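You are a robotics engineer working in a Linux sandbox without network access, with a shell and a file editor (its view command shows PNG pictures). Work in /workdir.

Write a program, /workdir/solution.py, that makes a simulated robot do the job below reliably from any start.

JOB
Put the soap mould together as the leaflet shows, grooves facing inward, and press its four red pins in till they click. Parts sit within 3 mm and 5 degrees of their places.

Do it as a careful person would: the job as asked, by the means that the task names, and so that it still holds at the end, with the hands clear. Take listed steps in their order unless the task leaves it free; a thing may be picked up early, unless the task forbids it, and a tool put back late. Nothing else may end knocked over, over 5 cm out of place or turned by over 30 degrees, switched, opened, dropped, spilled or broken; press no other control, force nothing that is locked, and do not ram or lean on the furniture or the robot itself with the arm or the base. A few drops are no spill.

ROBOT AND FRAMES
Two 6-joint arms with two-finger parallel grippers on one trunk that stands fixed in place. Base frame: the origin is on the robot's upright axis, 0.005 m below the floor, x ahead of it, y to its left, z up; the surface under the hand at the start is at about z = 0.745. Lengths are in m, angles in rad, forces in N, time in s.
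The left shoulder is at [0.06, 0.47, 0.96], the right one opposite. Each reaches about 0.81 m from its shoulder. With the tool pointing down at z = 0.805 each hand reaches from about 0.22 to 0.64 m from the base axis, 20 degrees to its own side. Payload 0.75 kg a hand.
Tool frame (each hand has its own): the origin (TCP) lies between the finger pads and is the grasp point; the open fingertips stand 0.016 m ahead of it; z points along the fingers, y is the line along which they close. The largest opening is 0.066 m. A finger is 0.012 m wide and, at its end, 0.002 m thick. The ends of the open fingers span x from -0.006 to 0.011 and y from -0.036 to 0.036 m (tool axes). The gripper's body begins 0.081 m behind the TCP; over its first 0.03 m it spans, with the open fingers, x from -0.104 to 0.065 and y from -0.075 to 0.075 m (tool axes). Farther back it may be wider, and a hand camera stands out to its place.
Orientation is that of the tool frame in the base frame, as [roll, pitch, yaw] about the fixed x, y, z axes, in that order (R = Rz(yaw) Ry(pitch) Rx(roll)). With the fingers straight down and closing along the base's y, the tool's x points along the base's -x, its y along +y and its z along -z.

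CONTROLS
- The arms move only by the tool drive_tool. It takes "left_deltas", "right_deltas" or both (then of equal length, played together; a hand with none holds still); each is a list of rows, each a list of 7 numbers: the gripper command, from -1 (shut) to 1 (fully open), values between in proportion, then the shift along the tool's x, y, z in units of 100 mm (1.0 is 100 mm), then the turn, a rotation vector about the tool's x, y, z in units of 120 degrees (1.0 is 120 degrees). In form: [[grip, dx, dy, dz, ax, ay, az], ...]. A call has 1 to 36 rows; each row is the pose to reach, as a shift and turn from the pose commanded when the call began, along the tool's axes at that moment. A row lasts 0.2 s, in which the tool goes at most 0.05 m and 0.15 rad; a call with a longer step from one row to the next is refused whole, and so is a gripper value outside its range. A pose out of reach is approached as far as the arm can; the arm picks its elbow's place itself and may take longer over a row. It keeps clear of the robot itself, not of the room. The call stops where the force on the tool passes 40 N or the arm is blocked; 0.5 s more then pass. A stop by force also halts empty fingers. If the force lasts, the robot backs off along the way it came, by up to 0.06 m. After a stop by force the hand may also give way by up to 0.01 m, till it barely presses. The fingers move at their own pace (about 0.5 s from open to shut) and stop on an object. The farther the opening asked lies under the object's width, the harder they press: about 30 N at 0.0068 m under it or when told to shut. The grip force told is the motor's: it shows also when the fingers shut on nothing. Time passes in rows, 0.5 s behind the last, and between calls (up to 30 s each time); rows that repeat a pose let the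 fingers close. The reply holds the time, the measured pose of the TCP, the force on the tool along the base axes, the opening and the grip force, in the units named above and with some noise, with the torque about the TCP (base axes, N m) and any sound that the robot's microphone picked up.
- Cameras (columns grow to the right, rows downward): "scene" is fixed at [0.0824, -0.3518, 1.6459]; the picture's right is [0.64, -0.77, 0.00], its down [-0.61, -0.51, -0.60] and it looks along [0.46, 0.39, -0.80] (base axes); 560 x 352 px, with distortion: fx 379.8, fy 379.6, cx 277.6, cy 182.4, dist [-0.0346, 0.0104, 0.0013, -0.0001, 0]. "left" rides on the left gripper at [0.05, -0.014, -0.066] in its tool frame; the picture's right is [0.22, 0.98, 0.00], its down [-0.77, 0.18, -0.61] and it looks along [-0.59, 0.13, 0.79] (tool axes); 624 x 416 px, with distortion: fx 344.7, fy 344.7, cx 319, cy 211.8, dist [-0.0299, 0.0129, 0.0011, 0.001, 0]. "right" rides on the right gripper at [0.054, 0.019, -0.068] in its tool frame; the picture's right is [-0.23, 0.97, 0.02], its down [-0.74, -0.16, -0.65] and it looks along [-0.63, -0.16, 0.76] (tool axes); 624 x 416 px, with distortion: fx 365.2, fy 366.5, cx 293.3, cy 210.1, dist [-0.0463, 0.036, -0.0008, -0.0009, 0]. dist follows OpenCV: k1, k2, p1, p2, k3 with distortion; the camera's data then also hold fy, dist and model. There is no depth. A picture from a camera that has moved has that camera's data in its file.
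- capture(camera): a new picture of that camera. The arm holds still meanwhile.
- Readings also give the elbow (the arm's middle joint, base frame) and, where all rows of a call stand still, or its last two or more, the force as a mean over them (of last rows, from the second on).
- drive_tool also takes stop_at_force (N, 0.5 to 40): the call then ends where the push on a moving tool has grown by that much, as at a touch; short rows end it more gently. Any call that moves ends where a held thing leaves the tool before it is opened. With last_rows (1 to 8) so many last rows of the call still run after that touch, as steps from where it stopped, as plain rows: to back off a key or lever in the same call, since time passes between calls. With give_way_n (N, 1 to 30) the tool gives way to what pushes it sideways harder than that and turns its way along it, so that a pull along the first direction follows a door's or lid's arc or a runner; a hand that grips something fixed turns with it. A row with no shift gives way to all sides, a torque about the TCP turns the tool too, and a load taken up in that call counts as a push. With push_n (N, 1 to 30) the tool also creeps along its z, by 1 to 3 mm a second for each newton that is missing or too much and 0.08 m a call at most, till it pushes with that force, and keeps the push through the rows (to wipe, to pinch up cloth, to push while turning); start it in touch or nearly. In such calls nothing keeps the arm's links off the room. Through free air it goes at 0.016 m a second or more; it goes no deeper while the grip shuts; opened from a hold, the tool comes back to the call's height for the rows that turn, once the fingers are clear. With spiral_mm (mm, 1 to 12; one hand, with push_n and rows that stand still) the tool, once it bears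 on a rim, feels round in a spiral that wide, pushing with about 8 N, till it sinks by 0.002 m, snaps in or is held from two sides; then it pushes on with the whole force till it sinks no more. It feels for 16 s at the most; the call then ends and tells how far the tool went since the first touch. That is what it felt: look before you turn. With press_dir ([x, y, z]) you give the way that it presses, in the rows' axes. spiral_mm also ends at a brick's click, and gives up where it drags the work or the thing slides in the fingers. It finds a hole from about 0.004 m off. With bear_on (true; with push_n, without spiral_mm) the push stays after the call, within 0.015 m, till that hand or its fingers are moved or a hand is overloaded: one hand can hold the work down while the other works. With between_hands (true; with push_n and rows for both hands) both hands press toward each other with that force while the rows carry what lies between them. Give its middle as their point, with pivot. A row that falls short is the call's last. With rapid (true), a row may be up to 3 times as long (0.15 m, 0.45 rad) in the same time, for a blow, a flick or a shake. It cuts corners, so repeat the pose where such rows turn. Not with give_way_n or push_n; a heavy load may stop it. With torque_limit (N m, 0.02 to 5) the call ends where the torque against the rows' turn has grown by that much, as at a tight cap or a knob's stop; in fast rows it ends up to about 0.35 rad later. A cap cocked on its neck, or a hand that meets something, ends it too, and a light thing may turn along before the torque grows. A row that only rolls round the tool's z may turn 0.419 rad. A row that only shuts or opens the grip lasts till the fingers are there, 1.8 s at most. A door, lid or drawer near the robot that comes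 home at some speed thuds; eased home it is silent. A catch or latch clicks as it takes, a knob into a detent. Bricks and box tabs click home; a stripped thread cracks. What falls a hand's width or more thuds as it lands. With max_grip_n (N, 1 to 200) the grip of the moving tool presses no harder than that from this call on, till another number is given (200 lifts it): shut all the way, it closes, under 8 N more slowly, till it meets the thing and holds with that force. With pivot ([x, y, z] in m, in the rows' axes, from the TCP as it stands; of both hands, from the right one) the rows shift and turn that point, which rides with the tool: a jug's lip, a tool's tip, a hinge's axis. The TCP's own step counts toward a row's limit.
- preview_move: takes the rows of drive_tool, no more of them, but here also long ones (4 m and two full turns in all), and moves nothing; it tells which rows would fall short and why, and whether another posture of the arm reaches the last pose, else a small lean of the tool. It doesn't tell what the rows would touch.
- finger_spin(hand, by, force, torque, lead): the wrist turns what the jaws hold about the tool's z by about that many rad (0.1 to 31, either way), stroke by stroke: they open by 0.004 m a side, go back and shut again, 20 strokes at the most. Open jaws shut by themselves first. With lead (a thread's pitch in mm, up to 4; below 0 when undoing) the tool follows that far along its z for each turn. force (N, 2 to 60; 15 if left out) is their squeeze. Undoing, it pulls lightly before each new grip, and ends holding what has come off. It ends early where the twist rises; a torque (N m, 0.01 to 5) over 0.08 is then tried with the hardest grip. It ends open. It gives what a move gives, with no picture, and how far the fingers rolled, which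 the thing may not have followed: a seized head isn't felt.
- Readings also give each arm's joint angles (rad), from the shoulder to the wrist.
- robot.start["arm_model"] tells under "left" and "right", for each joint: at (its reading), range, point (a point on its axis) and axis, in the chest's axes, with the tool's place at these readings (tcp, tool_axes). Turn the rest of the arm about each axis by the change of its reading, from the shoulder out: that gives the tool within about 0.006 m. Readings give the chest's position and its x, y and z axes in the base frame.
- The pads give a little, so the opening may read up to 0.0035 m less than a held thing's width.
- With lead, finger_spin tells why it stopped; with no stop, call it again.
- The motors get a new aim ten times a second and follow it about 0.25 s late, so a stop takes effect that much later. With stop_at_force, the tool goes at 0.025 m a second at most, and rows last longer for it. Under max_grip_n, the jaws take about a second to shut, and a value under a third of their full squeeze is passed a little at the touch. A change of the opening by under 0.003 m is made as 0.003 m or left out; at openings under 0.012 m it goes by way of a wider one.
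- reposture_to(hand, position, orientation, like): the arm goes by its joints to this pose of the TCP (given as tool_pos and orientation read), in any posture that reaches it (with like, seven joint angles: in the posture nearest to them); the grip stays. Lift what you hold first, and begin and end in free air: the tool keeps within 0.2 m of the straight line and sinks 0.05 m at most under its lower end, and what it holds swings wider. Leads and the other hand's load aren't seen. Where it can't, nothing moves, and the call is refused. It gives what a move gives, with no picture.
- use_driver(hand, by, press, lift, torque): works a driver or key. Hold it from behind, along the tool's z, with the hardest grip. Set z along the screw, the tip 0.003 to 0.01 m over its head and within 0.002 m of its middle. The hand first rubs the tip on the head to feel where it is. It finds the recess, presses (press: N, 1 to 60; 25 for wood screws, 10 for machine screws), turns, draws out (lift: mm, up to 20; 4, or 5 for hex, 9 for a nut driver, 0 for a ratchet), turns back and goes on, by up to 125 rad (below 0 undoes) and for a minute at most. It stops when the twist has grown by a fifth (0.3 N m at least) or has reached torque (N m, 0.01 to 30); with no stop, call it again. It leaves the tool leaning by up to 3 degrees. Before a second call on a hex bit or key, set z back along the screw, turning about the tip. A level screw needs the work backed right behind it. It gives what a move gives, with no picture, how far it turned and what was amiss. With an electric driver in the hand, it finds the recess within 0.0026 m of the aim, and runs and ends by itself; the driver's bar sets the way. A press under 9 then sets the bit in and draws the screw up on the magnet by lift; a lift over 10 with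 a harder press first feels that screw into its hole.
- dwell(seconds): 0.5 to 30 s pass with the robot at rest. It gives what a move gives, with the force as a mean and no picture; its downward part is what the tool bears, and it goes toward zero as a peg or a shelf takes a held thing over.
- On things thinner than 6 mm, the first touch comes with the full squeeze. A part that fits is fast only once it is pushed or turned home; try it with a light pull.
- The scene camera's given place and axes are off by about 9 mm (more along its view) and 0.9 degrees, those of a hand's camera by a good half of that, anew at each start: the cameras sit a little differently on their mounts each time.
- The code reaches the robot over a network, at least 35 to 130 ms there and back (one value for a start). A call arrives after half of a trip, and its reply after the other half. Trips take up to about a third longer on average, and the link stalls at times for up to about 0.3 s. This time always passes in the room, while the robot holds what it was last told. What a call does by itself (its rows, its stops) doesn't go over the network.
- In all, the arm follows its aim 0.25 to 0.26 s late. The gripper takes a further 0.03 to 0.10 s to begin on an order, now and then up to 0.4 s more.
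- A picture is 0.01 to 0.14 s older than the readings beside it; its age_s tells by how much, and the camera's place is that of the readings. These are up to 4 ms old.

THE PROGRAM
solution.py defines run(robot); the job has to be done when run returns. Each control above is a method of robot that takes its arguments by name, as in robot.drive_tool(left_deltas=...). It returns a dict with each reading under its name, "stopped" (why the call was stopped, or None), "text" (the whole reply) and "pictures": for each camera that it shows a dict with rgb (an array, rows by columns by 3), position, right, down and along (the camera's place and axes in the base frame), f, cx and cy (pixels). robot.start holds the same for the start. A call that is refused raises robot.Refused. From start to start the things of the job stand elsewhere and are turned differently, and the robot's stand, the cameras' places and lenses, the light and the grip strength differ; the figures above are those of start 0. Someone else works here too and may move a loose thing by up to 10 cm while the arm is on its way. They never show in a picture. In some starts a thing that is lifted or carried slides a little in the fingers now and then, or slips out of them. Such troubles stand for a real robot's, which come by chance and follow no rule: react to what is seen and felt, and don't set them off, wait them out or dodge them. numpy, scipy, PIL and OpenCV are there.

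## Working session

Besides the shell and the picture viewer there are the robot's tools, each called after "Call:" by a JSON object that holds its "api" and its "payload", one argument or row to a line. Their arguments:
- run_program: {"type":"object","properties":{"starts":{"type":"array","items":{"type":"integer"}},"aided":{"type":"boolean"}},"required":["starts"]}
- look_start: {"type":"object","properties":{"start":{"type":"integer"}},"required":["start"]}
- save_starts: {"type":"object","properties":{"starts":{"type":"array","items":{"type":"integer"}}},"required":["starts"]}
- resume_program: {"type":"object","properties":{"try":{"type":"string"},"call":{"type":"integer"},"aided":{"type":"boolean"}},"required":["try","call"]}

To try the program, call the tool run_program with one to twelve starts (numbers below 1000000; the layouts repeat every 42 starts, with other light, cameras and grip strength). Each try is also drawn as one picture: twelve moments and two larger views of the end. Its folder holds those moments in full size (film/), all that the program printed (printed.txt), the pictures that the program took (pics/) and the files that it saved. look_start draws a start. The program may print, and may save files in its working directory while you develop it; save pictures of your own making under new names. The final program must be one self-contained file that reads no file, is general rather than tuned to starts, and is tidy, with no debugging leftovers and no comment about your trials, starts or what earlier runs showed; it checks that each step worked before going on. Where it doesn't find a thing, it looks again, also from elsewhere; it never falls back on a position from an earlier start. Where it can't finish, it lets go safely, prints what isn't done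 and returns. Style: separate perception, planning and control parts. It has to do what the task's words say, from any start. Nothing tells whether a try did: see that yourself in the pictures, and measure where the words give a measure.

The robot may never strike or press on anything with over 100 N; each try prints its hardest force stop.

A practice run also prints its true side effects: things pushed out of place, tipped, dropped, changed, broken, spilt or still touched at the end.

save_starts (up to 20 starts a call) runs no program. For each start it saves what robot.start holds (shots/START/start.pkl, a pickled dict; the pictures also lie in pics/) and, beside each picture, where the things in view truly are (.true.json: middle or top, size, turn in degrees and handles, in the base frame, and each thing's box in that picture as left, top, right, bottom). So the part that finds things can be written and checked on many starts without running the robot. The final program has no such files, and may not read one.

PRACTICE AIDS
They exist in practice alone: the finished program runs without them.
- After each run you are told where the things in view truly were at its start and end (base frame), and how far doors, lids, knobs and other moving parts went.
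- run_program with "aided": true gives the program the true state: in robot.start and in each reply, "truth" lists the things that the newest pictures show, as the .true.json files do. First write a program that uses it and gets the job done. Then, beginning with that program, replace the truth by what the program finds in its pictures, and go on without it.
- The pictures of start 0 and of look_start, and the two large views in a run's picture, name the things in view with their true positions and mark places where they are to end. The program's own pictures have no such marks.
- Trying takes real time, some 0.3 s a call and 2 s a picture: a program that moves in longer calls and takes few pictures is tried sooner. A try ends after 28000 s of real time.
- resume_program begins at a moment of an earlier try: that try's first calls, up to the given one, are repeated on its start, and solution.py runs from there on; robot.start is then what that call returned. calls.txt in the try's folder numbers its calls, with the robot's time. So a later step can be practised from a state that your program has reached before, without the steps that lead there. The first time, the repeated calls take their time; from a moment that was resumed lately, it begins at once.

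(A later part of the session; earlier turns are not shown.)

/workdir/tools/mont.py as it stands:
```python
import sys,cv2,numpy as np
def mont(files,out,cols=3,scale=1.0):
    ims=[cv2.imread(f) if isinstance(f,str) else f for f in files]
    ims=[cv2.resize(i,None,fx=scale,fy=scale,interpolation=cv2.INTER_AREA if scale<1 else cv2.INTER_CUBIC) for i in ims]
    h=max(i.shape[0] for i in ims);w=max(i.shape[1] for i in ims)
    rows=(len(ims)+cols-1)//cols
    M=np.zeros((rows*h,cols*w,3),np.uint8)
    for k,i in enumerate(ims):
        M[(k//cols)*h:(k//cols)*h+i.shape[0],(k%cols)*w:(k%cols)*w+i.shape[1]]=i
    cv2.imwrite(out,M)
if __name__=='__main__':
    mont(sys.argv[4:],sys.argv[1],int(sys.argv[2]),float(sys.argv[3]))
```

```bash
cd /workdir && cat src/h_*; cat dev/harness.py dev/show.py dev/tr.py
```

```text
# ==================================================================================================
# Planning: grasps, and the route of a part from the table to its seat
# ==================================================================================================

HOVER = 0.06  # how far over a grasp or a seat the straight moves begin
HAND_OVER_COST = 4.0
LEANS = np.array([0, 4, 7, 10, 13]) * DEG  # a long wall let go at such a lean settles upright
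FINGER_LEVELS = np.array([16, 12, 8, 4, 0, -5, -10, -16, -23, -32, -42, -52]) * MM


@dataclass
class Grasps:
    """Ways to hold a part: the TCP's poses in the part's frame, the widths gripped, and costs."""
    poses: np.ndarray
    widths: np.ndarray
    costs: np.ndarray

    def __getitem__(self, index):
        return Grasps(self.poses[index], self.widths[index], self.costs[index])

    def best(self, extra_costs, count):
        """A varied choice of those that are cheapest with these costs added."""
        costs, chosen = self.costs + extra_costs, []
        marks, crowding = apply(self.poses, [[0, 0, 0], [0.05, 0, -0.1]]).reshape(-1, 6), 0
        while len(chosen) < count and np.isfinite((costs + crowding).min()):
            chosen.append(np.argmin(costs + crowding))
            crowding = np.maximum(crowding, 6 - length(marks - marks[chosen[-1]]) / 0.011)
            crowding[chosen] = np.inf
        return Grasps(self.poses, self.widths, costs)[np.array(chosen, int)]


def bar_grasps(part):
    """Grasps over any long edge or face of a wall or divider, tilted along its length."""
    size_x, size_y, size_z = part.size
    places, tilts = span(size_x / 2 - 0.032, 0.014), np.array([-41, -35, -27, -15, 0, 15, 27, 35, 41])
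    across = grid(places, tilts, (0, 180), [0], (0.021, 0.014), [size_y], [size_z])
    below = grid(span(0.04, 0.04), (-50, -25, 0, 25, 50), (0, 180), [180], [0.015], [size_y], [size_z])
    flat = grid(span(0.04, 0.04), (-20, 0, 20), (0, 180), (-90, 90), [min(size_y, 0.011)], [size_z], [size_y])
    place, tilt, flip, roll, depth, width, height = np.vstack([across, below, flat]).T
    poses = (shift(place, 0, size_z / 2) @ turn("x", roll * DEG) @ shift(z=height / 2 - depth)
             @ turn("y", np.pi + tilt * DEG) @ turn("z", flip * DEG) @ shift(z=-FINGERTIP))
    lever = 0.055 if "wall" in part.kind else 0.06
    return Grasps(poses, width, (place / lever) ** 2 + (tilt / 50) ** 2 + 0.7 * (depth < 0.02))


def pin_grasps(part):
    """Grasps on the head, which serve to set the pin, and on the shaft, which serve to pass it on."""
    heights = np.array([PIN_LENGTH - HEAD_LENGTH / 2, 32, 22]) * MM * part.scale
    height, tilt, flip, roll = grid(heights, (0, 25, 40, 48, 54, 60, 72, 85, 100, 115, 130), (0, 180),
                                    (0, 90, 180, 270)).T
    head = height == heights[0]
    poses = (shift(z=height) @ turn("z", roll * DEG) @ turn("y", np.pi + tilt * DEG) @ turn("z", flip * DEG)
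             @ shift(z=np.where(head, 0.005, 0.0035) - FINGERTIP))
    return Grasps(poses, 2 * np.where(head, HEAD_RADIUS, PIN_RADIUS) * MM * part.scale, 1.0 * ~head)


def grasps_of(part):
    return pin_grasps(part) if part.kind == "pin" else bar_grasps(part)


def shortage(value, enough, least):
    """A cost that grows to 1 as a value falls from enough to the least that will do."""
    return np.where(value < least, np.inf, (np.maximum(enough - value, 0) / (enough - least)) ** 2)


def reach_costs(arm, tools, margin):
    """Costs of the postures for these tool poses and for hovering over them."""
    costs = [shortage(joint_margin(arm.solve(shift(z=z) @ tools)), 0.35, margin) for z in (0, HOVER + 0.03)]
    return 1.5 * np.maximum(*costs)


def body_costs(bench, arm, tools, least):
    centres, radii = arm.balls(arm.solve(tools))
    body = slice(2 * len(FINGER_BALLS), None)
    return shortage(bench.clearance(centres[:, body], radii[body]), 0.022, least)


def lowest_tip(tools, openings):
    """The height of the lowest corner of the fingertips."""
    _, half_width, _, thickness = FINGER[0]
    up = tools[..., 2, :]
    return (up[..., 3] + FINGERTIP * up[..., 2] - half_width * np.abs(up[..., 0])
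            - (openings / 2 + thickness) * np.abs(up[..., 1]))


def finger_room(bench, tools, openings, ignore, levels=FINGER_LEVELS):
    """How far the fingers stay from the things near them as they come straight down to these poses."""
    points = finger_points(0, levels).reshape(-1, 3)
    outward = np.outer(np.repeat([0.5, -0.5], len(points) // 2), [0, 1, 0])
    points = apply(tools, points + openings[:, None, None] * outward)
    points = np.concatenate([points + [0, 0, z] for z in (0, 0.008, 0.02, 0.035)], 1)
    return bench.clearance(points, 0, ignore, table=False)


def pick_variants(part):
    """The poses, from where a part rests, into which the closing fingers may tip it; and their costs."""
    if part.kind == "pin":
        leans = np.array([0, -15, 15, -28, 28, -40, 40]) * DEG
        return turn("z", np.arctan2(part.pose[2, 1], part.pose[2, 0]) + leans), 4 * np.abs(leans)
    leans = np.array([0, -8, 8, -15, 15, -22, 22] if "wall" in part.kind else [0]) * DEG
    pivot = shift(z=part.size[2] / 2) @ shift(*0.008 * part.pose[2, :3])
    return pivot @ turn("x", leans) @ inverse(pivot), 2 * (leans != 0) + (leans / (8 * DEG)) ** 2


def pick_openings(bench, part, tools, widths):
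    """For each grasp, the opening that best clears the part and its neighbours, and a cost."""
    margins, costs = np.array([0.007, 0.005, 0.0035, 0.0025]), []
    widths = widths + 0.012 * np.abs(tools[:, 2, 1]) * (part.kind != "pin")
    for margin in margins:
        tips = finger_room(bench, tools, widths + 2 * margin, [part], FINGER_LEVELS[:1])
        flanks = finger_room(bench, tools, widths + 2 * margin, [part])
        costs.append(3 * shortage(margin, 0.007, 0.002) + 4 * shortage(tips, 0.006, 0)
                     + 6 * shortage(flanks, 0.004, -0.009))
    return widths + 2 * margins[np.argmin(costs, 0)], np.min(costs, 0)


def pick_costs(bench, arm, part, grasps):
    """Costs (variants x grasps) of picking a part up; a variant is tried only where it may be better."""
    variants, extras = pick_variants(part)
    table = np.full((len(variants), len(grasps.poses)), np.inf)
    for k, (variant, extra) in enumerate(zip(variants, extras)):
        tools = part.pose @ variant @ grasps.poses
        costs = extra + reach_costs(arm, tools, 0.1) + shortage(-np.abs(tools[:, 2, 1]), -0.1, -0.75)
        costs += 3 * shortage(lowest_tip(tools, grasps.widths + 0.008) - bench.table, 0.001, -0.0045)
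        if (left := costs < table.min(0)).any():
            costs[left] += body_costs(bench, arm, tools[left], 0.005)
        if (left := costs < table.min(0)).any():
            table[k, left] = costs[left] + pick_openings(bench, part, tools[left], grasps.widths[left])[1]
    return table


def seat_variants(part):
    """The poses, from its seat, in which a part may be let go; and their costs."""
    if part.kind == "long wall":
        edge = shift(y=part.size[1] / 2)
        off_liner = shift(y=-(0.3 + LINER[2] * np.tan(LEANS)) * MM)
        return off_liner @ edge @ turn("x", -LEANS) @ inverse(edge), (LEANS > 0) + (LEANS / (8 * DEG)) ** 2
    steps = {"short wall": 1, "pin": 24}.get(part.kind, 2)
    return turn("z", np.arange(steps) * 2 * np.pi / steps), np.zeros(steps)


def place_costs(bench, arm, part, index, grasps, margin=0.1):
    """Costs (variants x grasps) of setting a part into a seat."""
    variants, extra = seat_variants(part)
    proud = shift(z=0.006 * (part.kind == "pin"))
    tools = ((proud @ bench.seat_pose(part.kind, index) @ variants)[:, None] @ grasps.poses).reshape(-1, 4, 4)
    costs = np.where(tools[:, 2, 2] < -0.35, np.repeat(extra, len(grasps.poses)) + 1 + tools[:, 2, 2], np.inf)
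    if (left := np.isfinite(costs)).any():
        costs[left] += reach_costs(arm, tools[left], margin)
    if (left := np.isfinite(costs)).any():
        costs[left] += body_costs(bench, arm, tools[left], 0.06 * margin)
    if (left := np.isfinite(costs)).any():
        openings = np.tile(grasps.widths, len(variants))[left] + 0.012
        costs[left] += shortage(finger_room(bench, tools[left], openings, [part]), 0.008, 0.035 * margin)
    return costs.reshape(len(variants), -1)


def meeting_poses(bench, part):
    """Poses between the arms at which a part may change hands."""
    angles = grid(np.arange(0, 360, 30), (-90, -45, 0, 45, 90), np.arange(0, 360, 45)) * DEG
    angles = angles[(np.abs(angles[:, 1]) < 1) | (angles[:, 2] == 0)]
    attitudes = turn("z", angles[:, 0]) @ turn("y", angles[:, 1]) @ turn("x", angles[:, 2])
    places = shift(*grid([0.38], (-0.07, 0.07), [bench.table + 0.17]).T)
    return (places[:, None] @ attitudes @ shift(z=-part.size[2] / 2)).reshape(-1, 4, 4)


def meeting_costs(bench, arm, grasps, poses):
    """Costs (grasps x poses) of holding a part at meeting poses, and of drawing back from them."""
    tools = poses @ grasps.poses[:, None]
    costs = np.where(tools[..., 2, 2] < 0.15, 1 + tools[..., 2, 2], np.inf)
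    for back in (0, HOVER):
        left = np.isfinite(costs)
        costs[left] += shortage(joint_margin(arm.solve(tools[left] @ shift(z=-back))), 0.5, 0.2)
    hand, left = arm.hand_balls(0.04), np.isfinite(costs)
    lowest = (apply(tools[left], hand[:, :3])[..., 2] - hand[:, 3]).min(1)
    costs[left] += shortage(lowest - bench.table, 0.12, 0.06)
    return costs


def hand_over_costs(bench, part, giver, given, taken):
    """Costs (given x taken grasps) of passing a part to the other hand."""
    poses, hands, ease = meeting_poses(bench, part), [], []
    for arm, grasps in ((giver, given), (bench.other(giver), taken)):
        balls = np.array([arm.hand_balls(width + 0.014) for width in grasps.widths])
        hands.append((apply(grasps.poses, balls[..., :3]), balls[0, :, 3]))
        ease.append(meeting_costs(bench, arm, grasps, poses))
    gaps = np.array([gap_between((centres, hands[0][1]), hands[1]) for centres in hands[0][0]])
    best = np.array([(row + ease[1]).min(1) for row in ease[0]])
    return HAND_OVER_COST + 2 * shortage(gaps, 0.03, 0.008) + 0.3 * best


@dataclass
class Route:
    """The hands and grasps by which a part goes to a seat."""
    cost: float
    part: Part = None
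    index: int = None
    holds: tuple = ()  # (arm, grasp) in turn


def plan_route(bench, part, index, most_hand_overs, bound=np.inf):
    """The cheapest route from where the part is, on the table or in a hand, if any is under the bound."""
    grasps, sources, sinks, best = grasps_of(part), {}, {}, Route(bound)
    grasps.costs += 2 * bench.whim(len(grasps.costs))
    holder = next((arm for arm in bench.arms if arm.load is part), None)
    for arm in bench.arms:
        own = grasps[arm.clears(part, grasps.poses)]
        placing = place_costs(bench, arm, part, index, own).min(0)
        sinks[arm] = own.best(placing, 50)
        if arm is holder:
            own = Grasps(inverse(arm.hold)[None], np.array([arm.opening + 0.002]), np.zeros(1))
            picking, placing = 0, place_costs(bench, arm, part, index, own, margin=0.03).min(0)
        else:
            picking = np.inf if holder else pick_costs(bench, arm, part, own).min(0)
        sources[arm], direct = own.best(picking, 50), own.best(picking + placing, 1)
        if direct.costs.size and direct.costs[0] < best.cost:
            best = Route(direct.costs[0], part, index, [(arm, direct[0])])
    for count, arm in itertools.product(range(1, most_hand_overs + 1), bench.arms):
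        hands = [arm, bench.other(arm), arm][:count + 1]
        first, last = sources[arm], sinks[hands[-1]]
        if first.costs.min(initial=np.inf) + last.costs.min(initial=np.inf) + count * HAND_OVER_COST >= best.cost:
            continue
        between = [grasps[hands[1].clears(part, grasps.poses)].best(0, 100)] if count == 2 else []
        stages, costs, chains = [first, *between, last], first.costs, [[k] for k in range(len(first.costs))]
        for giver, given, taken in zip(hands, stages, stages[1:]):
            table = costs[:, None] + hand_over_costs(bench, part, giver, given, taken) + taken.costs
            costs, chains = table.min(0), [chains[j] + [k] for k, j in enumerate(table.argmin(0))]
        if costs.min() < best.cost:
            holds = [(hand, stage[k]) for hand, stage, k in zip(hands, stages, chains[costs.argmin()])]
            best = Route(costs.min(), part, index, holds)
    return best


def plan_meeting(bench, giver, grasp):
    """The pose at which the giver is to hold its load out for the other hand to take it by a grasp."""
    taker, poses = bench.other(giver), meeting_poses(bench, giver.load)
    held = Grasps(inverse(giver.hold)[None], None, None)
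    costs = meeting_costs(bench, giver, held, poses)[0] + meeting_costs(bench, taker, grasp[None], poses)[0]
    giving, taking = giver.solve(poses @ held.poses), taker.solve(poses @ grasp.poses)
    costs += 0.15 * (travel(giver.joints, giving) + travel(taker.joints, taking)) + 0.5 * (1 - poses[:, 2, 2])
    for k in np.argsort(costs)[:np.isfinite(costs).sum()]:
        balls = giver.balls(giving[k]), taker.balls(taking[k], grasp.widths + 0.014)
        free = min(bench.clearance(*giver.balls(giving[k], loaded=True)), bench.clearance(*balls[1]))
        if gap_between(*balls) > 0.004 and free > ELBOW_ROOM:
            return poses[k]
    raise Setback("the hands find no place to meet")


def plan_put_down(bench, arm):
    """The tool's pose at which its load rests on a free part of the table."""
    part, sign = arm.load, np.sign(arm.mount[1, 3])
    if part.kind == "pin":
        attitudes = turn("y", np.pi / 2 - PIN_SLOPE) @ turn("z", np.arange(0, 360, 45) * DEG)
    else:
        attitudes = turn("x", np.arange(0, 360, 90) * DEG)
    balls = part.balls()
    lowest = (apply(attitudes, balls[:, :3])[..., 2] - balls[:, 3]).min(1)
    x, y, yaw = grid(np.arange(0.26, 0.68, 0.05), sign * np.arange(0.05, 0.6, 0.05), np.arange(0, 360, 30)).T
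    poses = ((shift(x, y, bench.table) @ turn("z", yaw * DEG))[:, None] @ shift(z=-lowest) @ attitudes).reshape(-1, 4, 4)
    tools = poses @ inverse(arm.hold)
    costs = np.where(tools[:, 2, 2] < -0.35, 3 * tools[:, 2, 2] + reach_costs(arm, tools, 0.1), np.inf)
    if (left := np.isfinite(costs)).any():
        gaps = bench.clearance(apply(poses[left], balls[:, :3]), balls[:, 3], table=False)
        insets = np.array([min(map(bench.inset, marks)) for marks in apply(poses[left], part.marks)])
        costs[left] += 4 * shortage(gaps, 0.06, 0.02) + 4 * shortage(insets, 0.1, 0.04)
    if (left := np.isfinite(costs)).any():
        costs[left] += body_costs(bench, arm, tools[left], 0.002)
    if not np.isfinite(costs.min()):
        raise Setback(f"there is no place to put the {part.kind} down")
    return tools[costs.argmin()]


# ==================================================================================================
# Planning: drawing the base a few centimetres nearer where its far side is hard to reach
# ==================================================================================================

DRAW_COST = 3.0
DRAW_LIMIT = 0.04  # how far the base's middle may end from where it stood
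FRICTION_RADIUS = 0.15  # the distance from the base's middle at which the table's friction acts


def far_side_cost(bench):
    wall = Part("long wall", np.eye(4), bench.base.scale)
    grasps = grasps_of(wall)
    usable = [(arm, grasps[arm.clears(wall, grasps.poses)]) for arm in bench.arms]
    return min((place_costs(bench, arm, wall, 0, own) + own.costs).min() for arm, own in usable)


def drawn(base, hook, distance):
    """The base's pose after a point on it has been drawn some way toward the robot."""
    lever = np.array([-hook[1], hook[0]]) / FRICTION_RADIUS
    slide = np.linalg.solve(np.eye(2) + np.outer(lever, lever), [0, -distance])
    return base.pose @ shift(*slide) @ turn("z", lever @ slide / FRICTION_RADIUS)


def plan_hook(bench, arm, hook):
    """The tool's pose, and its cost, with the shut fingertips on the board just behind the liner."""
    azimuth, tilt, roll = grid(np.arange(-90, 91, 15), np.arange(15, 60, 5), np.arange(0, 360, 15)).T * DEG
    tools = turn("z", azimuth) @ turn("y", np.pi - tilt) @ turn("z", roll) @ shift(z=-FINGERTIP)
    tools = shift(*apply(bench.base.pose, hook + [0, 0.014, 0])) @ shift(z=-lowest_tip(tools, 0)) @ tools
    costs = reach_costs(arm, tools, 0.1) + body_costs(bench, arm, tools, 0.008)
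    costs += 8 * (tools[:, :3, 2] @ bench.base.pose[:3, 1]) ** 2
    return tools[costs.argmin()], costs.min()


def plan_draw(bench, home):
    """The arm, its pose, the point on the liner's far edge and the distance to draw it; or None."""
    base, pose = bench.base, bench.base.pose
    best, least = None, far_side_cost(bench)
    gaps = np.array([part.gap_to(base) for part in bench.loose])
    note("far side", least)  #DBG
    for along in span(0.09, 0.03) if least > DRAW_COST else ():
        hook = np.array([along, LINER[1] / 2 * MM, BOARD[2] * MM]) * base.scale
        tool, strain, arm = min(((*plan_hook(bench, arm, hook), arm) for arm in bench.arms), key=lambda plan: plan[1])
        for distance in np.arange(0.012, 0.06, 0.007):
            base.pose = drawn(base, hook, distance)
            stray = offset(base.pose, home)
            if length(stray[:2]) < DRAW_LIMIT and abs(stray[5]) < 20 * DEG:
                crowding = np.minimum(gaps, 0.012) - [part.gap_to(base) for part in bench.loose]
                cost = DRAW_COST + 0.2 * strain + far_side_cost(bench) + (crowding.max(initial=0) / 0.008) ** 2
                if cost < least:
                    best, least = (arm, tool, hook, distance), cost
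            base.pose = pose
    note("draw", least, *((best[0].side, best[1][:3, 2], best[2] / MM, best[3] / MM) if best else ()))  #DBG
    return best
import numpy as np,cv2,pickle,os,sys,time,json,glob,traceback,io
G=None;LOG=None;STATE={'call':0,'time':0,'truth':None}
def fmt(x):
    if isinstance(x,(float,np.floating)):return f'{x:.3f}'
    if isinstance(x,np.ndarray):return '['+' '.join(f'{v:.1f}' for v in x.ravel())+']'
    return str(x)
def note(*a):
    s=f"{STATE['call']:4d} {STATE['time']:6.1f} "+' '.join(fmt(x) for x in a)
    if LOG:LOG.write(s+'\n');LOG.flush()
    else:print(s)
def draw(view,parts,scene=None,zoom=1,mask=False):
    im=cv2.resize(view.rgb[:,:,::-1],None,fx=zoom,fy=zoom,interpolation=cv2.INTER_CUBIC).copy()
    for t in G['trace_all']([view],parts,scene or parts,3):
        w=t.match(1.)[1]
        for p,a,b in zip(t.origin,w,t.weight):
            if b>0:cv2.circle(im,(int((p[0]+.5)*zoom*16-8),int((p[1]+.5)*zoom*16-8)),14,(0,255,0) if a>.3*b else(255,0,255),-1,16,4)
    if mask:cv2.drawContours(im,[c*zoom for c in cv2.findContours(view.hidden,cv2.RETR_LIST,1)[0]],-1,(0,255,255))
    return im
class P(pickle.Pickler):
    def persistent_id(s,o):
        if isinstance(o,Recorder):return 'robot'
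        if isinstance(o,type) and o.__module__==G['__name__'] and G.get(o.__name__) is o:return o.__name__
class U(pickle.Unpickler):
    def persistent_load(s,n):return STATE.get('robot') if n=='robot' else G[n]
def dump(o,f):
    with open(f,'wb') as h:P(h).dump(o)
def undump(f):return U(open(f,'rb')).load()
def checkpoint(job,name):
    if LOG:note('CHECKPOINT',name);dump(job,f"ck_{STATE['call']:04d}_{name.replace(' ','_')}.pkl")
def keep(name,*o):
    if LOG:dump(o,f"k_{STATE['call']:04d}_{name.replace(' ','_')}.pkl")
class Recorder:
    def __init__(s,robot):s.robot=robot;s.start=robot.start;s.Refused=robot.Refused;s.f=open('rec.pkl','wb');s.put('start',{},robot.start)
    def put(s,n,kw,r):
        r=dict(r);r['pictures']={c:{k:v for k,v in p.items() if k!='rgb'} for c,p in r.get('pictures',{}).items()}
        pickle.dump((STATE['call'],n,kw,r),s.f);s.f.flush()
    def __getattr__(s,n):
        def call(**kw):
            try:r=getattr(s.robot,n)(**kw)
            except Exception as e:note('REFUSED',e);raise
            STATE['call']+=1;STATE['time']=r.get('time',STATE['time']);STATE['truth']=r.get('truth');s.put(n,kw,r)
            if n!='capture':
                ex=[l for l in r['text'].split('\n') if not l.startswith(('time','left_','right_','chest')) and 'joints allow' not in l]
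                if ex or r['stopped']:note('TEXT',r['stopped'],ex)
            return r
        return call
def main(robot,g,run,resume=None,action=None):
    global G,LOG
    G=g;LOG=open('notes.txt','w');t=time.process_time();t0=time.time()
    if resume:STATE['call']=int(os.path.basename(resume).split('_')[1])
    R=STATE['robot']=Recorder(robot)
    try:
        if resume:
            note('RESUME',resume);job=undump(resume)
            if action:exec(compile(open(action).read(),action,'exec'),G);G['act'](job)
            else:job.work()
        elif action:exec(compile(open(action).read(),action,'exec'),G);G['act'](G['Job'](R))
        else:run(R)
    except Exception:note('CRASH',traceback.format_exc());print(traceback.format_exc()[-600:])
    finally:note('END cpu',time.process_time()-t,'real',time.time()-t0)
def records(d):
    f=open(d+'/rec.pkl','rb');out=[]
    try:
        while 1:out.append(pickle.load(f))
    except EOFError:return out
def gdesc(part,g):
    P=g.poses;tip=P[:3,3]+.016*P[:3,2]
    if part.kind=='pin':return f"h{tip[2]*1e3:.0f} a{np.degrees(np.arccos(-P[2,2])):.0f}{'u' if P[2,0]>0 else 'd'}"
    return f"x{tip[0]*1e3:.0f} z{tip[2]*1e3:.0f} t{np.degrees(np.arctan2(-P[0,2],-P[2,2])):.0f}{'u' if P[2,0]>0 else 'd'}"+(' flat' if abs(P[2,1])>.5 else '')
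def rdesc(r):return f"{r.cost:.1f} "+(f"{r.part.kind}>{r.index} "+' > '.join(a.side[0].upper()+' '+gdesc(r.part,g) for a,g in r.holds) if r.part else '')
"""show.py run call... [raw] : draws kept views"""
from load import *
d=sys.argv[1];ims=[]
zoom=int(os.environ.get('Z',1))
for c in sys.argv[2:]:
    if not c.isdigit():continue
    f=glob.glob(f'{d}/k_{int(c):04d}_*')[0];views,part,parts=undump(f)[:3]
    for v in views:
        im=draw(v,[] if 'raw' in sys.argv else parts if 'all' in sys.argv else [part],parts,zoom)
        if zoom>1:
            u,w=(v.project(part.middle)[0]*zoom).astype(int);u=np.clip(u-312,0,im.shape[1]-624);w=np.clip(w-208,0,im.shape[0]-416);im=im[w:w+416,u:u+624]
        ims.append(im)
mont(ims,'/workdir/tmp/a.png',2,1.0)
"""tr.py run from to name : true places in the base's frame, changes only"""
from load import *
d,a,b,name=sys.argv[1],int(sys.argv[2]),int(sys.argv[3]),sys.argv[4]
seen=set();B=None
for c,n,kw,r in records(d):
    T=r.get('truth') or []
    for t in T:
        if t['name']=='mould base':B=shift(*t['centre'][:2],t['foot_top_z'][0])@turn('z',((t['yaw']%180)-180)*DEG);bt=t
    for t in T:
        k=(t['name'],tuple(t['centre']),t['yaw'],tuple(t['foot_top_z']))
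        if k in seen:continue
        seen.add(k)
        if a<=c<=b and (name in t['name'] or t['name']=='mould base') and B is not None:
            p=apply(inverse(B),t['centre'])/MM
            if (abs(p[0])<150 and abs(p[1])<120 and p[2]<110) or 'any' in sys.argv:print(c,t['name'],p.round(1),'yaw',t['yaw'],'z',((np.array(t['foot_top_z'])-B[2,3])/MM).round(),{k:v for k,v in t.items() if k not in('name','centre','yaw','foot_top_z','size','box','boxes')} if 'more' in sys.argv else '')
```

```bash
cd /workdir && cat dev/load.py tools/build.py tools/sub.py; grep -E "ROUTE|PLACED|CAUGHT|INSERTED|SETBACK|TEXT|END|CRASH" runs/014_start2/notes.txt | cut -c1-220
```

```text
import sys,pickle,glob,time,os;sys.path[:0]=['/workdir/dev','/workdir/tools']
from mont import mont
for _f in sorted(glob.glob('/workdir/src/[a-z]_*.py')):exec(compile(open(_f).read(),_f,'exec'))
np.set_printoptions(linewidth=200,suppress=True,precision=2)
import harness
from harness import note,draw,checkpoint,keep,undump,dump,records
harness.G=globals()
NAMES={'long mould wall':'long wall','short mould wall':'short wall','long divider':'long divider','short divider':'short divider','locking pin':'pin','pin block':'block','divider holder':'holder','mould base':'base','soap mould leaflet':'leaflet'}
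SHAPES["guard"]=Shape().add_solid((1000,200,260),"white")
def truth_of(d,upto=1e9):
    T={}
    for c,n,kw,r in records(d):
        if c>upto:break
        for t in r.get('truth') or []:
            if not any(k[0]==t['name'] and length(np.subtract(k[1],t['centre']))<.004 for k in T):T[(t['name'],tuple(t['centre']))]=t
    return list(T.values())
def true_parts(d,base):
    T=truth_of(d);b=[t for t in T if t['name']=='mould base'][0]
    f=lambda t:shift(*t['centre'][:2],t['foot_top_z'][0])@turn('z',t['yaw']*DEG)
    M=base.pose@inverse(f(b));out=[]
    for t in T:
        p=Part(NAMES[t['name']],M@f(t),base.scale);p.t=t;p.c=apply(M,t['centre']);out.append(p)
    return out
def surveys():
    for f in sorted(glob.glob('/workdir/runs/0*_*/ck_*survey.pkl')):
        j=undump(f)
        if len(j.cal)>10:yield os.path.dirname(f),j
class Friction:pass
Part.checked=False
def plan_pic(j,views,area=None,step=0.001,parts=None):
    b=j.bench;area=WORKSPACE if area is None else area
    top=TopView(b.table+0.015,step,area);im=np.uint8(top.blend(views,lambda v:v.rgb.astype(np.float32)))[:,:,::-1].copy()
    for p in parts or b.parts:
        for box in (p.shape.boxes if p.kind=='pin' else [(p.shape.low,p.shape.high)]):
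            c=apply(p.pose,grid(*zip(*box))*p.scale)[:,:2]
            cv2.polylines(im,[cv2.convexHull(np.int32((c-area[0])/step))],True,(255,0,255))
    return np.ascontiguousarray(im.swapaxes(0,1)[::-1,::-1])
Bench.setbacks=0;Bench.dice=np.random.default_rng(0)
def quiet():globals()['note']=lambda *a:0
"""build.py final | [resume=ck.pkl] [action=file.py]"""
import sys,glob,re
src='\n\n'.join(open(f).read() for f in sorted(glob.glob('/workdir/src/[a-z]_*.py')))
if 'final' in sys.argv:
    src=''.join(l for l in src.splitlines(True) if '#DBG' not in l)
else:
    o=dict(a.split('=') for a in sys.argv[1:]);o={k:glob.glob('/workdir/'+v)[0] for k,v in o.items()};print(o)
    src+=f'''

import sys;sys.path.insert(0,'/workdir/dev');import harness
from harness import note,checkpoint,keep
cv2.setNumThreads(1)
_run=run
def run(robot):harness.main(robot,globals(),_run,**{o!r})
'''
compile(src,'solution.py','exec')
open('/workdir/solution.py','w').write(src);print(len(src.splitlines()),'lines')
import glob
def sub(f,a,b):
    f=glob.glob('/workdir/src/'+f+'*')[0] if '/' not in f else f
    s=open(f).read();assert s.count(a)==1,(f,s.count(a),a);open(f,'w').write(s.replace(a,b))
def between(f,a,b,new):
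    f=glob.glob('/workdir/src/'+f+'*')[0] if '/' not in f else f
    s=open(f).read();i=s.index(a);j=s.index(b,i+1) if b else len(s);open(f,'w').write(s[:i]+new+s[j:])
  79  119.7 ROUTE 0.3 long wall>0 L x14 z22 t15u
  88  145.5 ROUTE 0.1 long wall>0 L x13 z21 t16u
 110  165.0 PLACED long wall 0 0.643 [0.8 -1.8 0.2 0.8 -1.2 0.2 0.8 -1.4 0.2]
 110  165.0 ROUTE 0.0 long wall>1 L x0 z22 t-0d
 119  178.8 ROUTE 0.0 long wall>1 L x-2 z21 t0u
 142  202.0 PLACED long wall 1 0.669 [-0.3 -3.3 0.6 -0.3 -2.0 0.4 -0.3 -2.4 0.5]
 142  202.0 ROUTE 0.1 short wall>1 L x14 z22 t-0d
 150  214.0 ROUTE 0.0 short wall>1 L x15 z21 t-0d
 171  246.4 CAUGHT short wall 1 21.897
 190  263.1 CAUGHT short wall 1 22.265
 201  274.5 CAUGHT short wall 1 22.042
 214  291.8 CAUGHT short wall 1 22.445
 230  311.7 INSERTED short wall 1 attempt 4
 235  316.3 PLACED short wall 1 0.717 [-0.3 -2.7 0.3 -0.3 -2.3 0.3 -0.3 -2.6 0.3]
 235  316.3 ROUTE 9.8 short wall>0 L x56 z22 t-15d > R x-42 z29 t-27u
 243  329.2 ROUTE 7.6 short wall>0 L x58 z22 t-15d > R x-42 z29 t-27u
 255  355.6 ROUTE 0.1 short wall>0 R x-42 z28 t-27u
 279  391.2 CAUGHT short wall 0 43.945
 306  413.6 CAUGHT short wall 0 47.285
 337  457.9 CAUGHT short wall 0 5.457
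 347  468.3 CAUGHT short wall 0 5.463
 357  478.7 CAUGHT short wall 0 5.627
 371  492.9 CAUGHT short wall 0 5.730
 382  504.0 CAUGHT short wall 0 5.391
 402  521.7 CAUGHT short wall 0 5.479
 420  537.6 CAUGHT short wall 0 5.522
 431  549.0 CAUGHT short wall 0 5.188
 434  550.4 SETBACK the short wall does not go in
 439  559.5 ROUTE 9.9 short wall>0 R x-40 z29 t-40u > L x14 z22 t41u > R x-28 z22 t-27d
 452  592.6 ROUTE 5.5 short wall>0 L x14 z21 t41u > R x-14 z22 t-35u
 463  611.7 ROUTE 0.2 short wall>0 R x-14 z21 t-35u
 492  664.0 CAUGHT short wall 0 4.544
 505  674.1 CAUGHT short wall 0 5.345
 542  704.1 CAUGHT short wall 0 5.325
 579  734.1 CAUGHT short wall 0 5.205
 596  750.2 CAUGHT short wall 0 5.321
 632  779.5 CAUGHT short wall 0 5.487
 669  810.0 CAUGHT short wall 0 5.583
 681  821.9 CAUGHT short wall 0 5.751
 698  838.3 CAUGHT short wall 0 5.470
 735  868.2 CAUGHT short wall 0 5.590
 738  869.6 SETBACK the short wall does not go in
 738  869.6 END cpu 52.506 real 1544.022
```

```bash
cd /workdir && cat src/e_*
```

```text
# ==================================================================================================
# Perception: finding things on the table, and calibrating the arms
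# ==================================================================================================

WORKSPACE = np.array([[0.16, -0.72], [0.86, 0.72]])  # the part of the table that the arms can reach


class TopView:
    """A level plane laid out as a grid, with x along its rows."""

    def __init__(self, height, step, area=WORKSPACE):
        self.height, self.step, self.corner = height, step, area[0]
        xs, ys = (np.arange(low, high, step) for low, high in area.T)
        self.points = grid(xs, ys, [height]).reshape(len(xs), len(ys), 3).swapaxes(0, 1)

    def layers(self, views, image_of):
        """Each view's image laid on the plane, and where it shows the plane at all."""
        for view in views:
            pixels = view.project(self.points)[0].astype(np.float32)
            yield cv2.remap(image_of(view), pixels, None, cv2.INTER_LINEAR), view.shows(pixels)

    def blend(self, views, image_of, doubt=1e-3):
        total, count = 0, doubt
        for layer, shows in self.layers(views, image_of):
            shows = shows.reshape(shows.shape + (1,) * (layer.ndim - 2))
            total, count = total + layer * shows, count + shows
        return (total / count).astype(np.float32)

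    def likeness(self, views, material):
        return self.blend(views, lambda view: view.likeness(material), doubt=0.3)

    def on_table(self, bench):
        inside = np.zeros(self.points.shape[:2], np.uint8)
        cv2.fillConvexPoly(inside, np.int32((bench.outline - self.corner) / self.step), 1)
        return cv2.dilate(inside, np.ones((int(0.03 / self.step),) * 2)) > 0

    def vacant(self, bench):
        """Where the plane lies outside the things that are known."""
        known = [part for part in bench.resting if part.kind != "holder"]
        return np.all([part.distance(self.points) > 0.002 for part in known], 0)

    def scan(self, layer, template, yaws, count=1, spacing=0.01):
        """The best (score, pose) pairs for a template, which scores means of the layer over boxes."""
        rows, columns = layer.shape[:2]
        finds = []
        for yaw in yaws:
            spin = turn("z", -yaw)[:2, :2]
            corners = grid((0, columns), (0, rows)) @ spin.T
            start, size = corners.min(0), np.ptp(corners, axis=0).astype(int)
            turned = cv2.warpAffine(layer, np.c_[spin, -start], tuple(size))

            def mean(size_x, size_y, x=0.0, y=0.0):
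                box = tuple(int(side / self.step / 2) * 2 + 1 for side in (size_x, size_y))
                return np.roll(cv2.blur(turned, box), (-round(y / self.step), -round(x / self.step)), (0, 1))

            score = template(mean)
            for _ in range(min(count, 6)):
                _, best, _, (u, v) = cv2.minMaxLoc(score)
                x, y = ((u, v) + start) @ spin * self.step + self.corner
                finds.append((best, shift(x, y, self.height) @ turn("z", yaw)))
                along, across = int(0.1 / self.step), int(spacing / self.step)
                score[max(v - across, 0):v + across + 1, max(u - along, 0):u + along] = -np.inf
        kept = []
        for score, pose in sorted(finds, key=lambda find: -find[0]):
            apart = (inverse(other) @ pose for _, other in kept)
            if len(kept) < count and not any(abs(d[0, 3]) < 0.1 and abs(d[1, 3]) < spacing
                                             and abs(d[1, 0]) < 0.25 for d in apart):
                kept.append((score, pose))
        return kept


def find_base(views, table):
    """The base's rough pose: a white rectangle in a wooden border."""
    (board_x, board_y, height), (liner_x, liner_y, _) = np.array([BOARD, LINER]) * MM

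    def template(mean):
        inside, scores = mean(0.85 * liner_x, 0.85 * liner_y), []
        for sign in (-1, 1):
            for border in (mean(0.025, liner_y, x=sign * (board_x + liner_x) / 4),
                           mean(liner_x, 0.025, y=sign * (board_y + liner_y) / 4)):
                step = border - inside
                scores.append(np.minimum(step[..., 1] + step[..., 2], 3 * step[..., 1]))
                scores.append(0.5 - step[..., 0])
        return np.min(scores, 0) + 0.5 * np.mean(scores[::2], 0) - 2 * length(inside[..., 1:])

    top = TopView(table + height, 0.004, WORKSPACE * [1, 0.6])
    layer = top.blend(views, lambda view: tone(view.rgb))
    score, pose = top.scan(layer, template, np.arange(-180, 0, 3) * DEG)[0]
    note("base", score, pose[:3, 3] / MM)  #DBG
    return Part("base", shift(z=-height) @ pose, 1.0) if score > 0.5 else None


def sight_base(view, base, reach):
    """Places a camera by the base alone; gives the weights of its twist, or None if it fails."""
    steps = span(reach, 0.008)
    spins = grid(steps, steps, span(0.6 * reach, 0.025))
    twists = np.array([np.r_[0, 0, depth, spin] for depth in span(0.1 * reach, 0.016) for spin in spins])
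    twists = (twists.reshape(-1, 3) @ view.pose[:3, :3].T).reshape(-1, 6)
    radius = int(1.3 * reach * view.focal[0])
    view.pose = nudge(view.pose, -best_twist([view], [base], [base], twists, view.pose[:3, 3], radius, 4))
    result = fit([view], [base], fixed=[base], passes=WIDE, slack=(0.01, 0.04))
    view.quality = result.quality()  #DBG
    if result.quality() < 0.45:
        return None
    covariance = np.linalg.inv(0.1 * result.information + np.eye(6)) + spread(0.25 * MM, 0.001)
    return np.linalg.cholesky(np.linalg.inv(covariance)).T


def adjust_arms(arms, base, sightings):
    """Fits the arms' errors and the base's pose and scale to the sightings; gives their misfits."""
    views, weights = zip(*sightings)
    seen = inverse(base.pose) @ np.array([view.pose for view in views])
    seen[:, :3, 3] /= base.scale
    joints, home, trust = np.array([view.joints for view in views]), base.pose, np.ones((len(views), 1))
    spreads = np.r_[np.tile(ERROR_SPREAD, len(arms)), 0.1, 0.1, 0.1, 0.3, 0.04]

    def misfits(values):
        *errors, x, y, z, yaw, growth = values * spreads
        base.pose, base.scale = nudge(home, (x, y, z, 0, 0, yaw)), 1 + growth
        reckoned = np.empty_like(seen)
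        for arm, own in zip(arms, np.reshape(errors, (len(arms), -1))):
            arm.set_errors(own)
            taken = [view.arm is arm for view in views]
            reckoned[taken] = arm.camera(joints[taken])
        measured = base.pose @ frame(seen[:, :3, :3], seen[:, :3, 3] * base.scale)
        return np.einsum("nij,nj->ni", weights, offset(reckoned, measured))

    values = np.concatenate([arm.errors for arm in arms] + [[0, 0, 0, 0, base.scale - 1]]) / spreads
    for tolerance in (100, 30, 10, 5, 4, 4):
        values = least_squares(lambda v: np.r_[(trust * misfits(v)).ravel(), v], values, max_nfev=4).x
        misfit = length(misfits(values))
        trust = (1 + (misfit[:, None] / tolerance) ** 2) ** -0.5
    return misfit


def calibrate(arms, base, views):
    """Calibrates the arms on pictures of the bare base; gives the views that bear it out."""
    agreeing = []
    for reach in (0.15, 0.05, 0.01):
        for view in views:
            view.reckon()
        sightings = [(view, sight_base(view, base, reach)) for view in views]
        sightings = [(view, weights) for view, weights in sightings if weights is not None]
        if sightings:
            misfit = adjust_arms(arms, base, sightings)
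            agreeing = [view for (view, _), miss in zip(sightings, misfit) if miss < 6]
            note("cal", len(views), len(sightings), len(agreeing), np.median(misfit), base.scale)  #DBG
    for view in views:
        view.reckon()
    return agreeing


def find_outline(views, table):
    """The outline of the mat that covers the table."""
    top = TopView(table, 0.005, WORKSPACE + [[-0.1, 0], [0.1, 0]])
    mat = cv2.morphologyEx(np.uint8(top.likeness(views, "mat") > 0.5), cv2.MORPH_OPEN, np.ones((5, 5)))
    patches = cv2.connectedComponents(cv2.dilate(mat, np.ones((7, 7))))[1] * mat
    large = np.bincount(patches.ravel())[patches] > 1500
    return cv2.convexHull(top.points[(mat > 0) & large][:, :2].astype(np.float32))


def find_leaflet(views, bench):
    """The leaflet, by its foot: a long line behind the base with white beyond it and none before."""
    def template(mean):
        return np.minimum(*[mean(0.18, 0.02, x, 0.012) - mean(0.18, 0.02, x, -0.012) for x in (-0.1, 0.1)])

    top = TopView(bench.table, 0.005, WORKSPACE + [[0.3, 0], [0.1, 0]])
    layer = top.likeness(views, "white") * (bench.base.distance(top.points) > 0.005)
    score, pose = top.scan(layer, template, np.arange(-130, -49, 2.5) * DEG)[0]
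    note("leaflet", score)  #DBG
    foot = pose if score > 0.15 else bench.base.pose @ shift(y=0.14)
    return Part("leaflet", foot @ turn("x", -LEAFLET_LEAN) @ shift(y=LEAFLET[1] / 2 * MM), 1.0)


def closest_views(views, part, count):
    """The views that show most of a part."""
    points = apply(part.pose, part.balls()[:, :3])
    worth = [(view.shows(pixels) * (depth > 0.03) / length(points - view.pose[:3, 3])).mean()
             for view in views for pixels, depth in [view.project(points)]]
    return [views[k] for k in np.argsort(worth)[::-1][:count] if worth[k] > 0]


def try_pose(views, parts, scene, covariance, twists=None):
    """Fits a guess at the pose of some parts, leaving the views as they are; gives its quality."""
    poses, pose = [view.pose for view in views], parts[0].pose
    if twists is not None:
        move_together(parts, nudge(pose, best_twist(views, parts, scene, twists, pose[:3, 3], 24)))
    quality = fit(views, scene, [(parts, covariance)]).quality()
    for view, pose in zip(views, poses):
        view.pose = pose
    return quality


def sliding_twists(pose, along, across, yaw):
    """Level twists of a pose: all combinations of some steps along it, across it and round it."""
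    steps = grid(along, across, [0], [0], [0], yaw)
    steps[:, :2] = steps[:, :2] @ turn("z", yaw_of(pose))[:2, :2].T
    return steps


def keep_best(guesses, known, count, least):
    """The best of some (quality, part) guesses that leave room for each other and the known parts."""
    found = []
    note("guesses", guesses[0][1].kind if guesses else "", np.sort([q for q, _ in guesses])[::-1][:12] * 100)  #DBG
    for quality, part in sorted(guesses, key=lambda guess: -guess[0]):
        overlap = -0.4 * min(part.size.min(), 0.012)
        if quality > least and all(part.gap_to(other) > overlap for other in known + found
                                   if other.kind not in ("holder", "leaflet")):
            part.quality = quality
            found.append(part)
    return found[:count]


def find_bars(views, bench, kind, count, floor=0.0, rolls=(0,)):
    """Walls, dividers or the block, resting on a floor and rolled about their length by some angle."""
    if not count:
        return []
    scale, shape = bench.base.scale, SHAPES[kind]
    centring = shift(z=-shape.high[2] * scale / 2)
    size_x, size_y, size_z = np.abs(apply(turn("x", rolls[0]), shape.high - shape.low)) * scale

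    def template(mean):
        flanks = [mean(size_x, 0.004, y=sign * (size_y / 2 + 0.004)) for sign in (-1, 1)]
        ends = [mean(0.016, size_y, x=sign * (size_x / 2 + 0.012)) for sign in (-1, 1)]
        return mean(size_x, 0.8 * size_y) - 0.4 * sum(flanks) - 0.1 * sum(ends)

    top = TopView(bench.table + floor + size_z, 0.002)
    layer = top.likeness(views, list(COLOURS)[shape.materials[0]]) * top.vacant(bench)
    layer *= bench.base.distance(top.points - [0, 0, size_z - 0.004]) > 0.003
    layer[~top.on_table(bench)] = 0.8  # so that the table's border doesn't pass for a bar
    guesses = []
    for score, pose in top.scan(layer, template, np.arange(0, 180, 1.5) * DEG, count + 3):
        near = closest_views(views, Part(kind, pose @ centring @ centring, scale), 5)
        twists = sliding_twists(pose, span(0.016, 0.002), span(0.003, 0.001), span(1.2 * DEG, 0.4 * DEG))
        for slide in (0, -0.03, 0.03) if score > 0.15 and near else ():
            parts = [Part(kind, pose @ shift(slide, 0, -size_z / 2) @ turn("z", flip) @ turn("x", roll) @ centring, scale)
                     for roll in rolls for flip in ((0, np.pi) if "wall" in kind else (0,))]
            qualities = [try_pose(near, [part], bench.parts, part_spread(part), twists) for part in parts]
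            guesses += zip(qualities, parts)
            if max(qualities) > 0.6:
                break
    return keep_best(guesses, bench.resting, count, 0.35)


def part_spread(part):
    """How unsure the pose of a part is that has just been found, or was left alone for a while."""
    if part.kind == "pin":
        lying = abs(part.pose[2, 2] - PIN_SLOPE) < 0.02
        return flat_spread(0.004, 0.15, 0.3 * MM if lying else 1 * MM, 0.004 if lying else 0.05)
    return flat_spread(0.003, 0.02, 0.3 * MM, 0.01 if "divider" in part.kind else 0.002)


def find_heads(views, bench, heights, count):
    """The reddest small spots at some heights over the table."""
    tops, heads = [TopView(bench.table + height, 0.004) for height in heights], []
    layers = [top.likeness(views, "red") for top in tops]
    redness = np.array([(cv2.GaussianBlur(layer, (0, 0), 1.3) - cv2.GaussianBlur(layer, (0, 0), 5))
                        * top.vacant(bench) * top.on_table(bench) for top, layer in zip(tops, layers)])
    points = np.array([top.points for top in tops])
    while len(heads) < count and redness.max() > 0.2:
        heads.append(points.reshape(-1, 3)[redness.argmax()])
        apart = points - heads[-1]
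        redness[length(apart[..., :2]) < 0.016 + 0.3 * np.abs(apart[..., 2])] = 0
    return heads


def guess_pins(views, bench, head, slopes):
    """(quality, pin) pairs for a head, with the shaft in the directions that fit best."""
    scale = bench.base.scale
    to_point = shift(z=(HEAD_LENGTH / 2 - PIN_LENGTH) * MM * scale)
    pins = [Part("pin", shift(*head) @ turn("z", yaw) @ turn("y", np.pi / 2 - slope) @ to_point, scale)
            for yaw, slope in grid(np.arange(0, 360, 8) * DEG, slopes)]
    near = closest_views(views, pins[0], 4)
    pins.sort(key=lambda pin: -edge_mark(near, pin))
    doubt = spread(0.003, 0.1) if len(slopes) > 1 else part_spread(pins[0])
    return [(try_pose(near, [pin], bench.parts, doubt) - 0.05 * (len(slopes) > 1), pin) for pin in pins[:3]]


def find_pins(views, bench, count):
    """Pins that lie flat on the table, or lean on something, or lie on it."""
    guesses = []
    for head in find_heads(views, bench, [HEAD_RADIUS * MM * bench.base.scale], 2 * count):
        guesses += guess_pins(views, bench, head, [PIN_SLOPE])
    for head in find_heads(views, bench, np.arange(10, 80, 10) * MM, 2 * count):
        steepest = np.arcsin(min((head[2] - bench.table) / (PIN_LENGTH - HEAD_LENGTH / 2) / MM, 1))
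        if steepest > 0.25:
            guesses += guess_pins(views, bench, head, np.linspace(0, steepest, int(steepest / 0.3) + 2))
    return keep_best(guesses, bench.resting, count, 0.3)


def edge_mark(views, part, scene=()):
    """A quick rating of how well a part's outline lies near edges in the pictures."""
    traces = trace_all(views, [part], scene, 4)
    return sum(trace.match(2.5)[1].sum() for trace in traces) / (sum(t.weight.sum() for t in traces) + 30)


def place_holder(views, bench):
    """The holder, which stands crosswise under the middles of the upright dividers, if there are any."""
    dividers = [part for part in bench.loose if "divider" in part.kind and part.pose[2, 2] > 0.9]
    if not dividers:
        return []
    x, y, _ = np.mean([part.middle for part in dividers], 0)
    pose = shift(x, y, bench.table) @ turn("z", yaw_of(dividers[0].pose) + np.pi / 2)
    holders = [Part("holder", pose @ shift(slide), bench.base.scale)
               for slide in span(0.014 * (6 - len(dividers)), 0.014)]
    return [max(holders, key=lambda holder: edge_mark(closest_views(views, holder, 4), holder, dividers))]


def lacking(bench, kind):
    return len(SEATS.get(kind, [None])) - sum(part.kind == kind for part in bench.parts)


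def find_stock(views, bench):
    """Finds all the loose things anew: first those that stand as they should, then any that lie."""
    bench.parts = [part for part in bench.parts if part not in bench.loose]
    bars = [kind for kind in SEATS if kind != "pin"]
    for kind in bars:
        floor = HOLDER_FLOOR * MM * ("divider" in kind)
        bench.parts += find_bars(views, bench, kind, lacking(bench, kind), floor)
    bench.parts += place_holder(views, bench) + find_bars(views, bench, "block", 1, rolls=(0, np.pi / 2))
    for kind, rolls in itertools.product(bars, [(np.pi / 2, -np.pi / 2), (np.pi,)]):
        bench.parts += find_bars(views, bench, kind, lacking(bench, kind), rolls=rolls)
    bench.parts += find_pins(views, bench, lacking(bench, "pin"))
```

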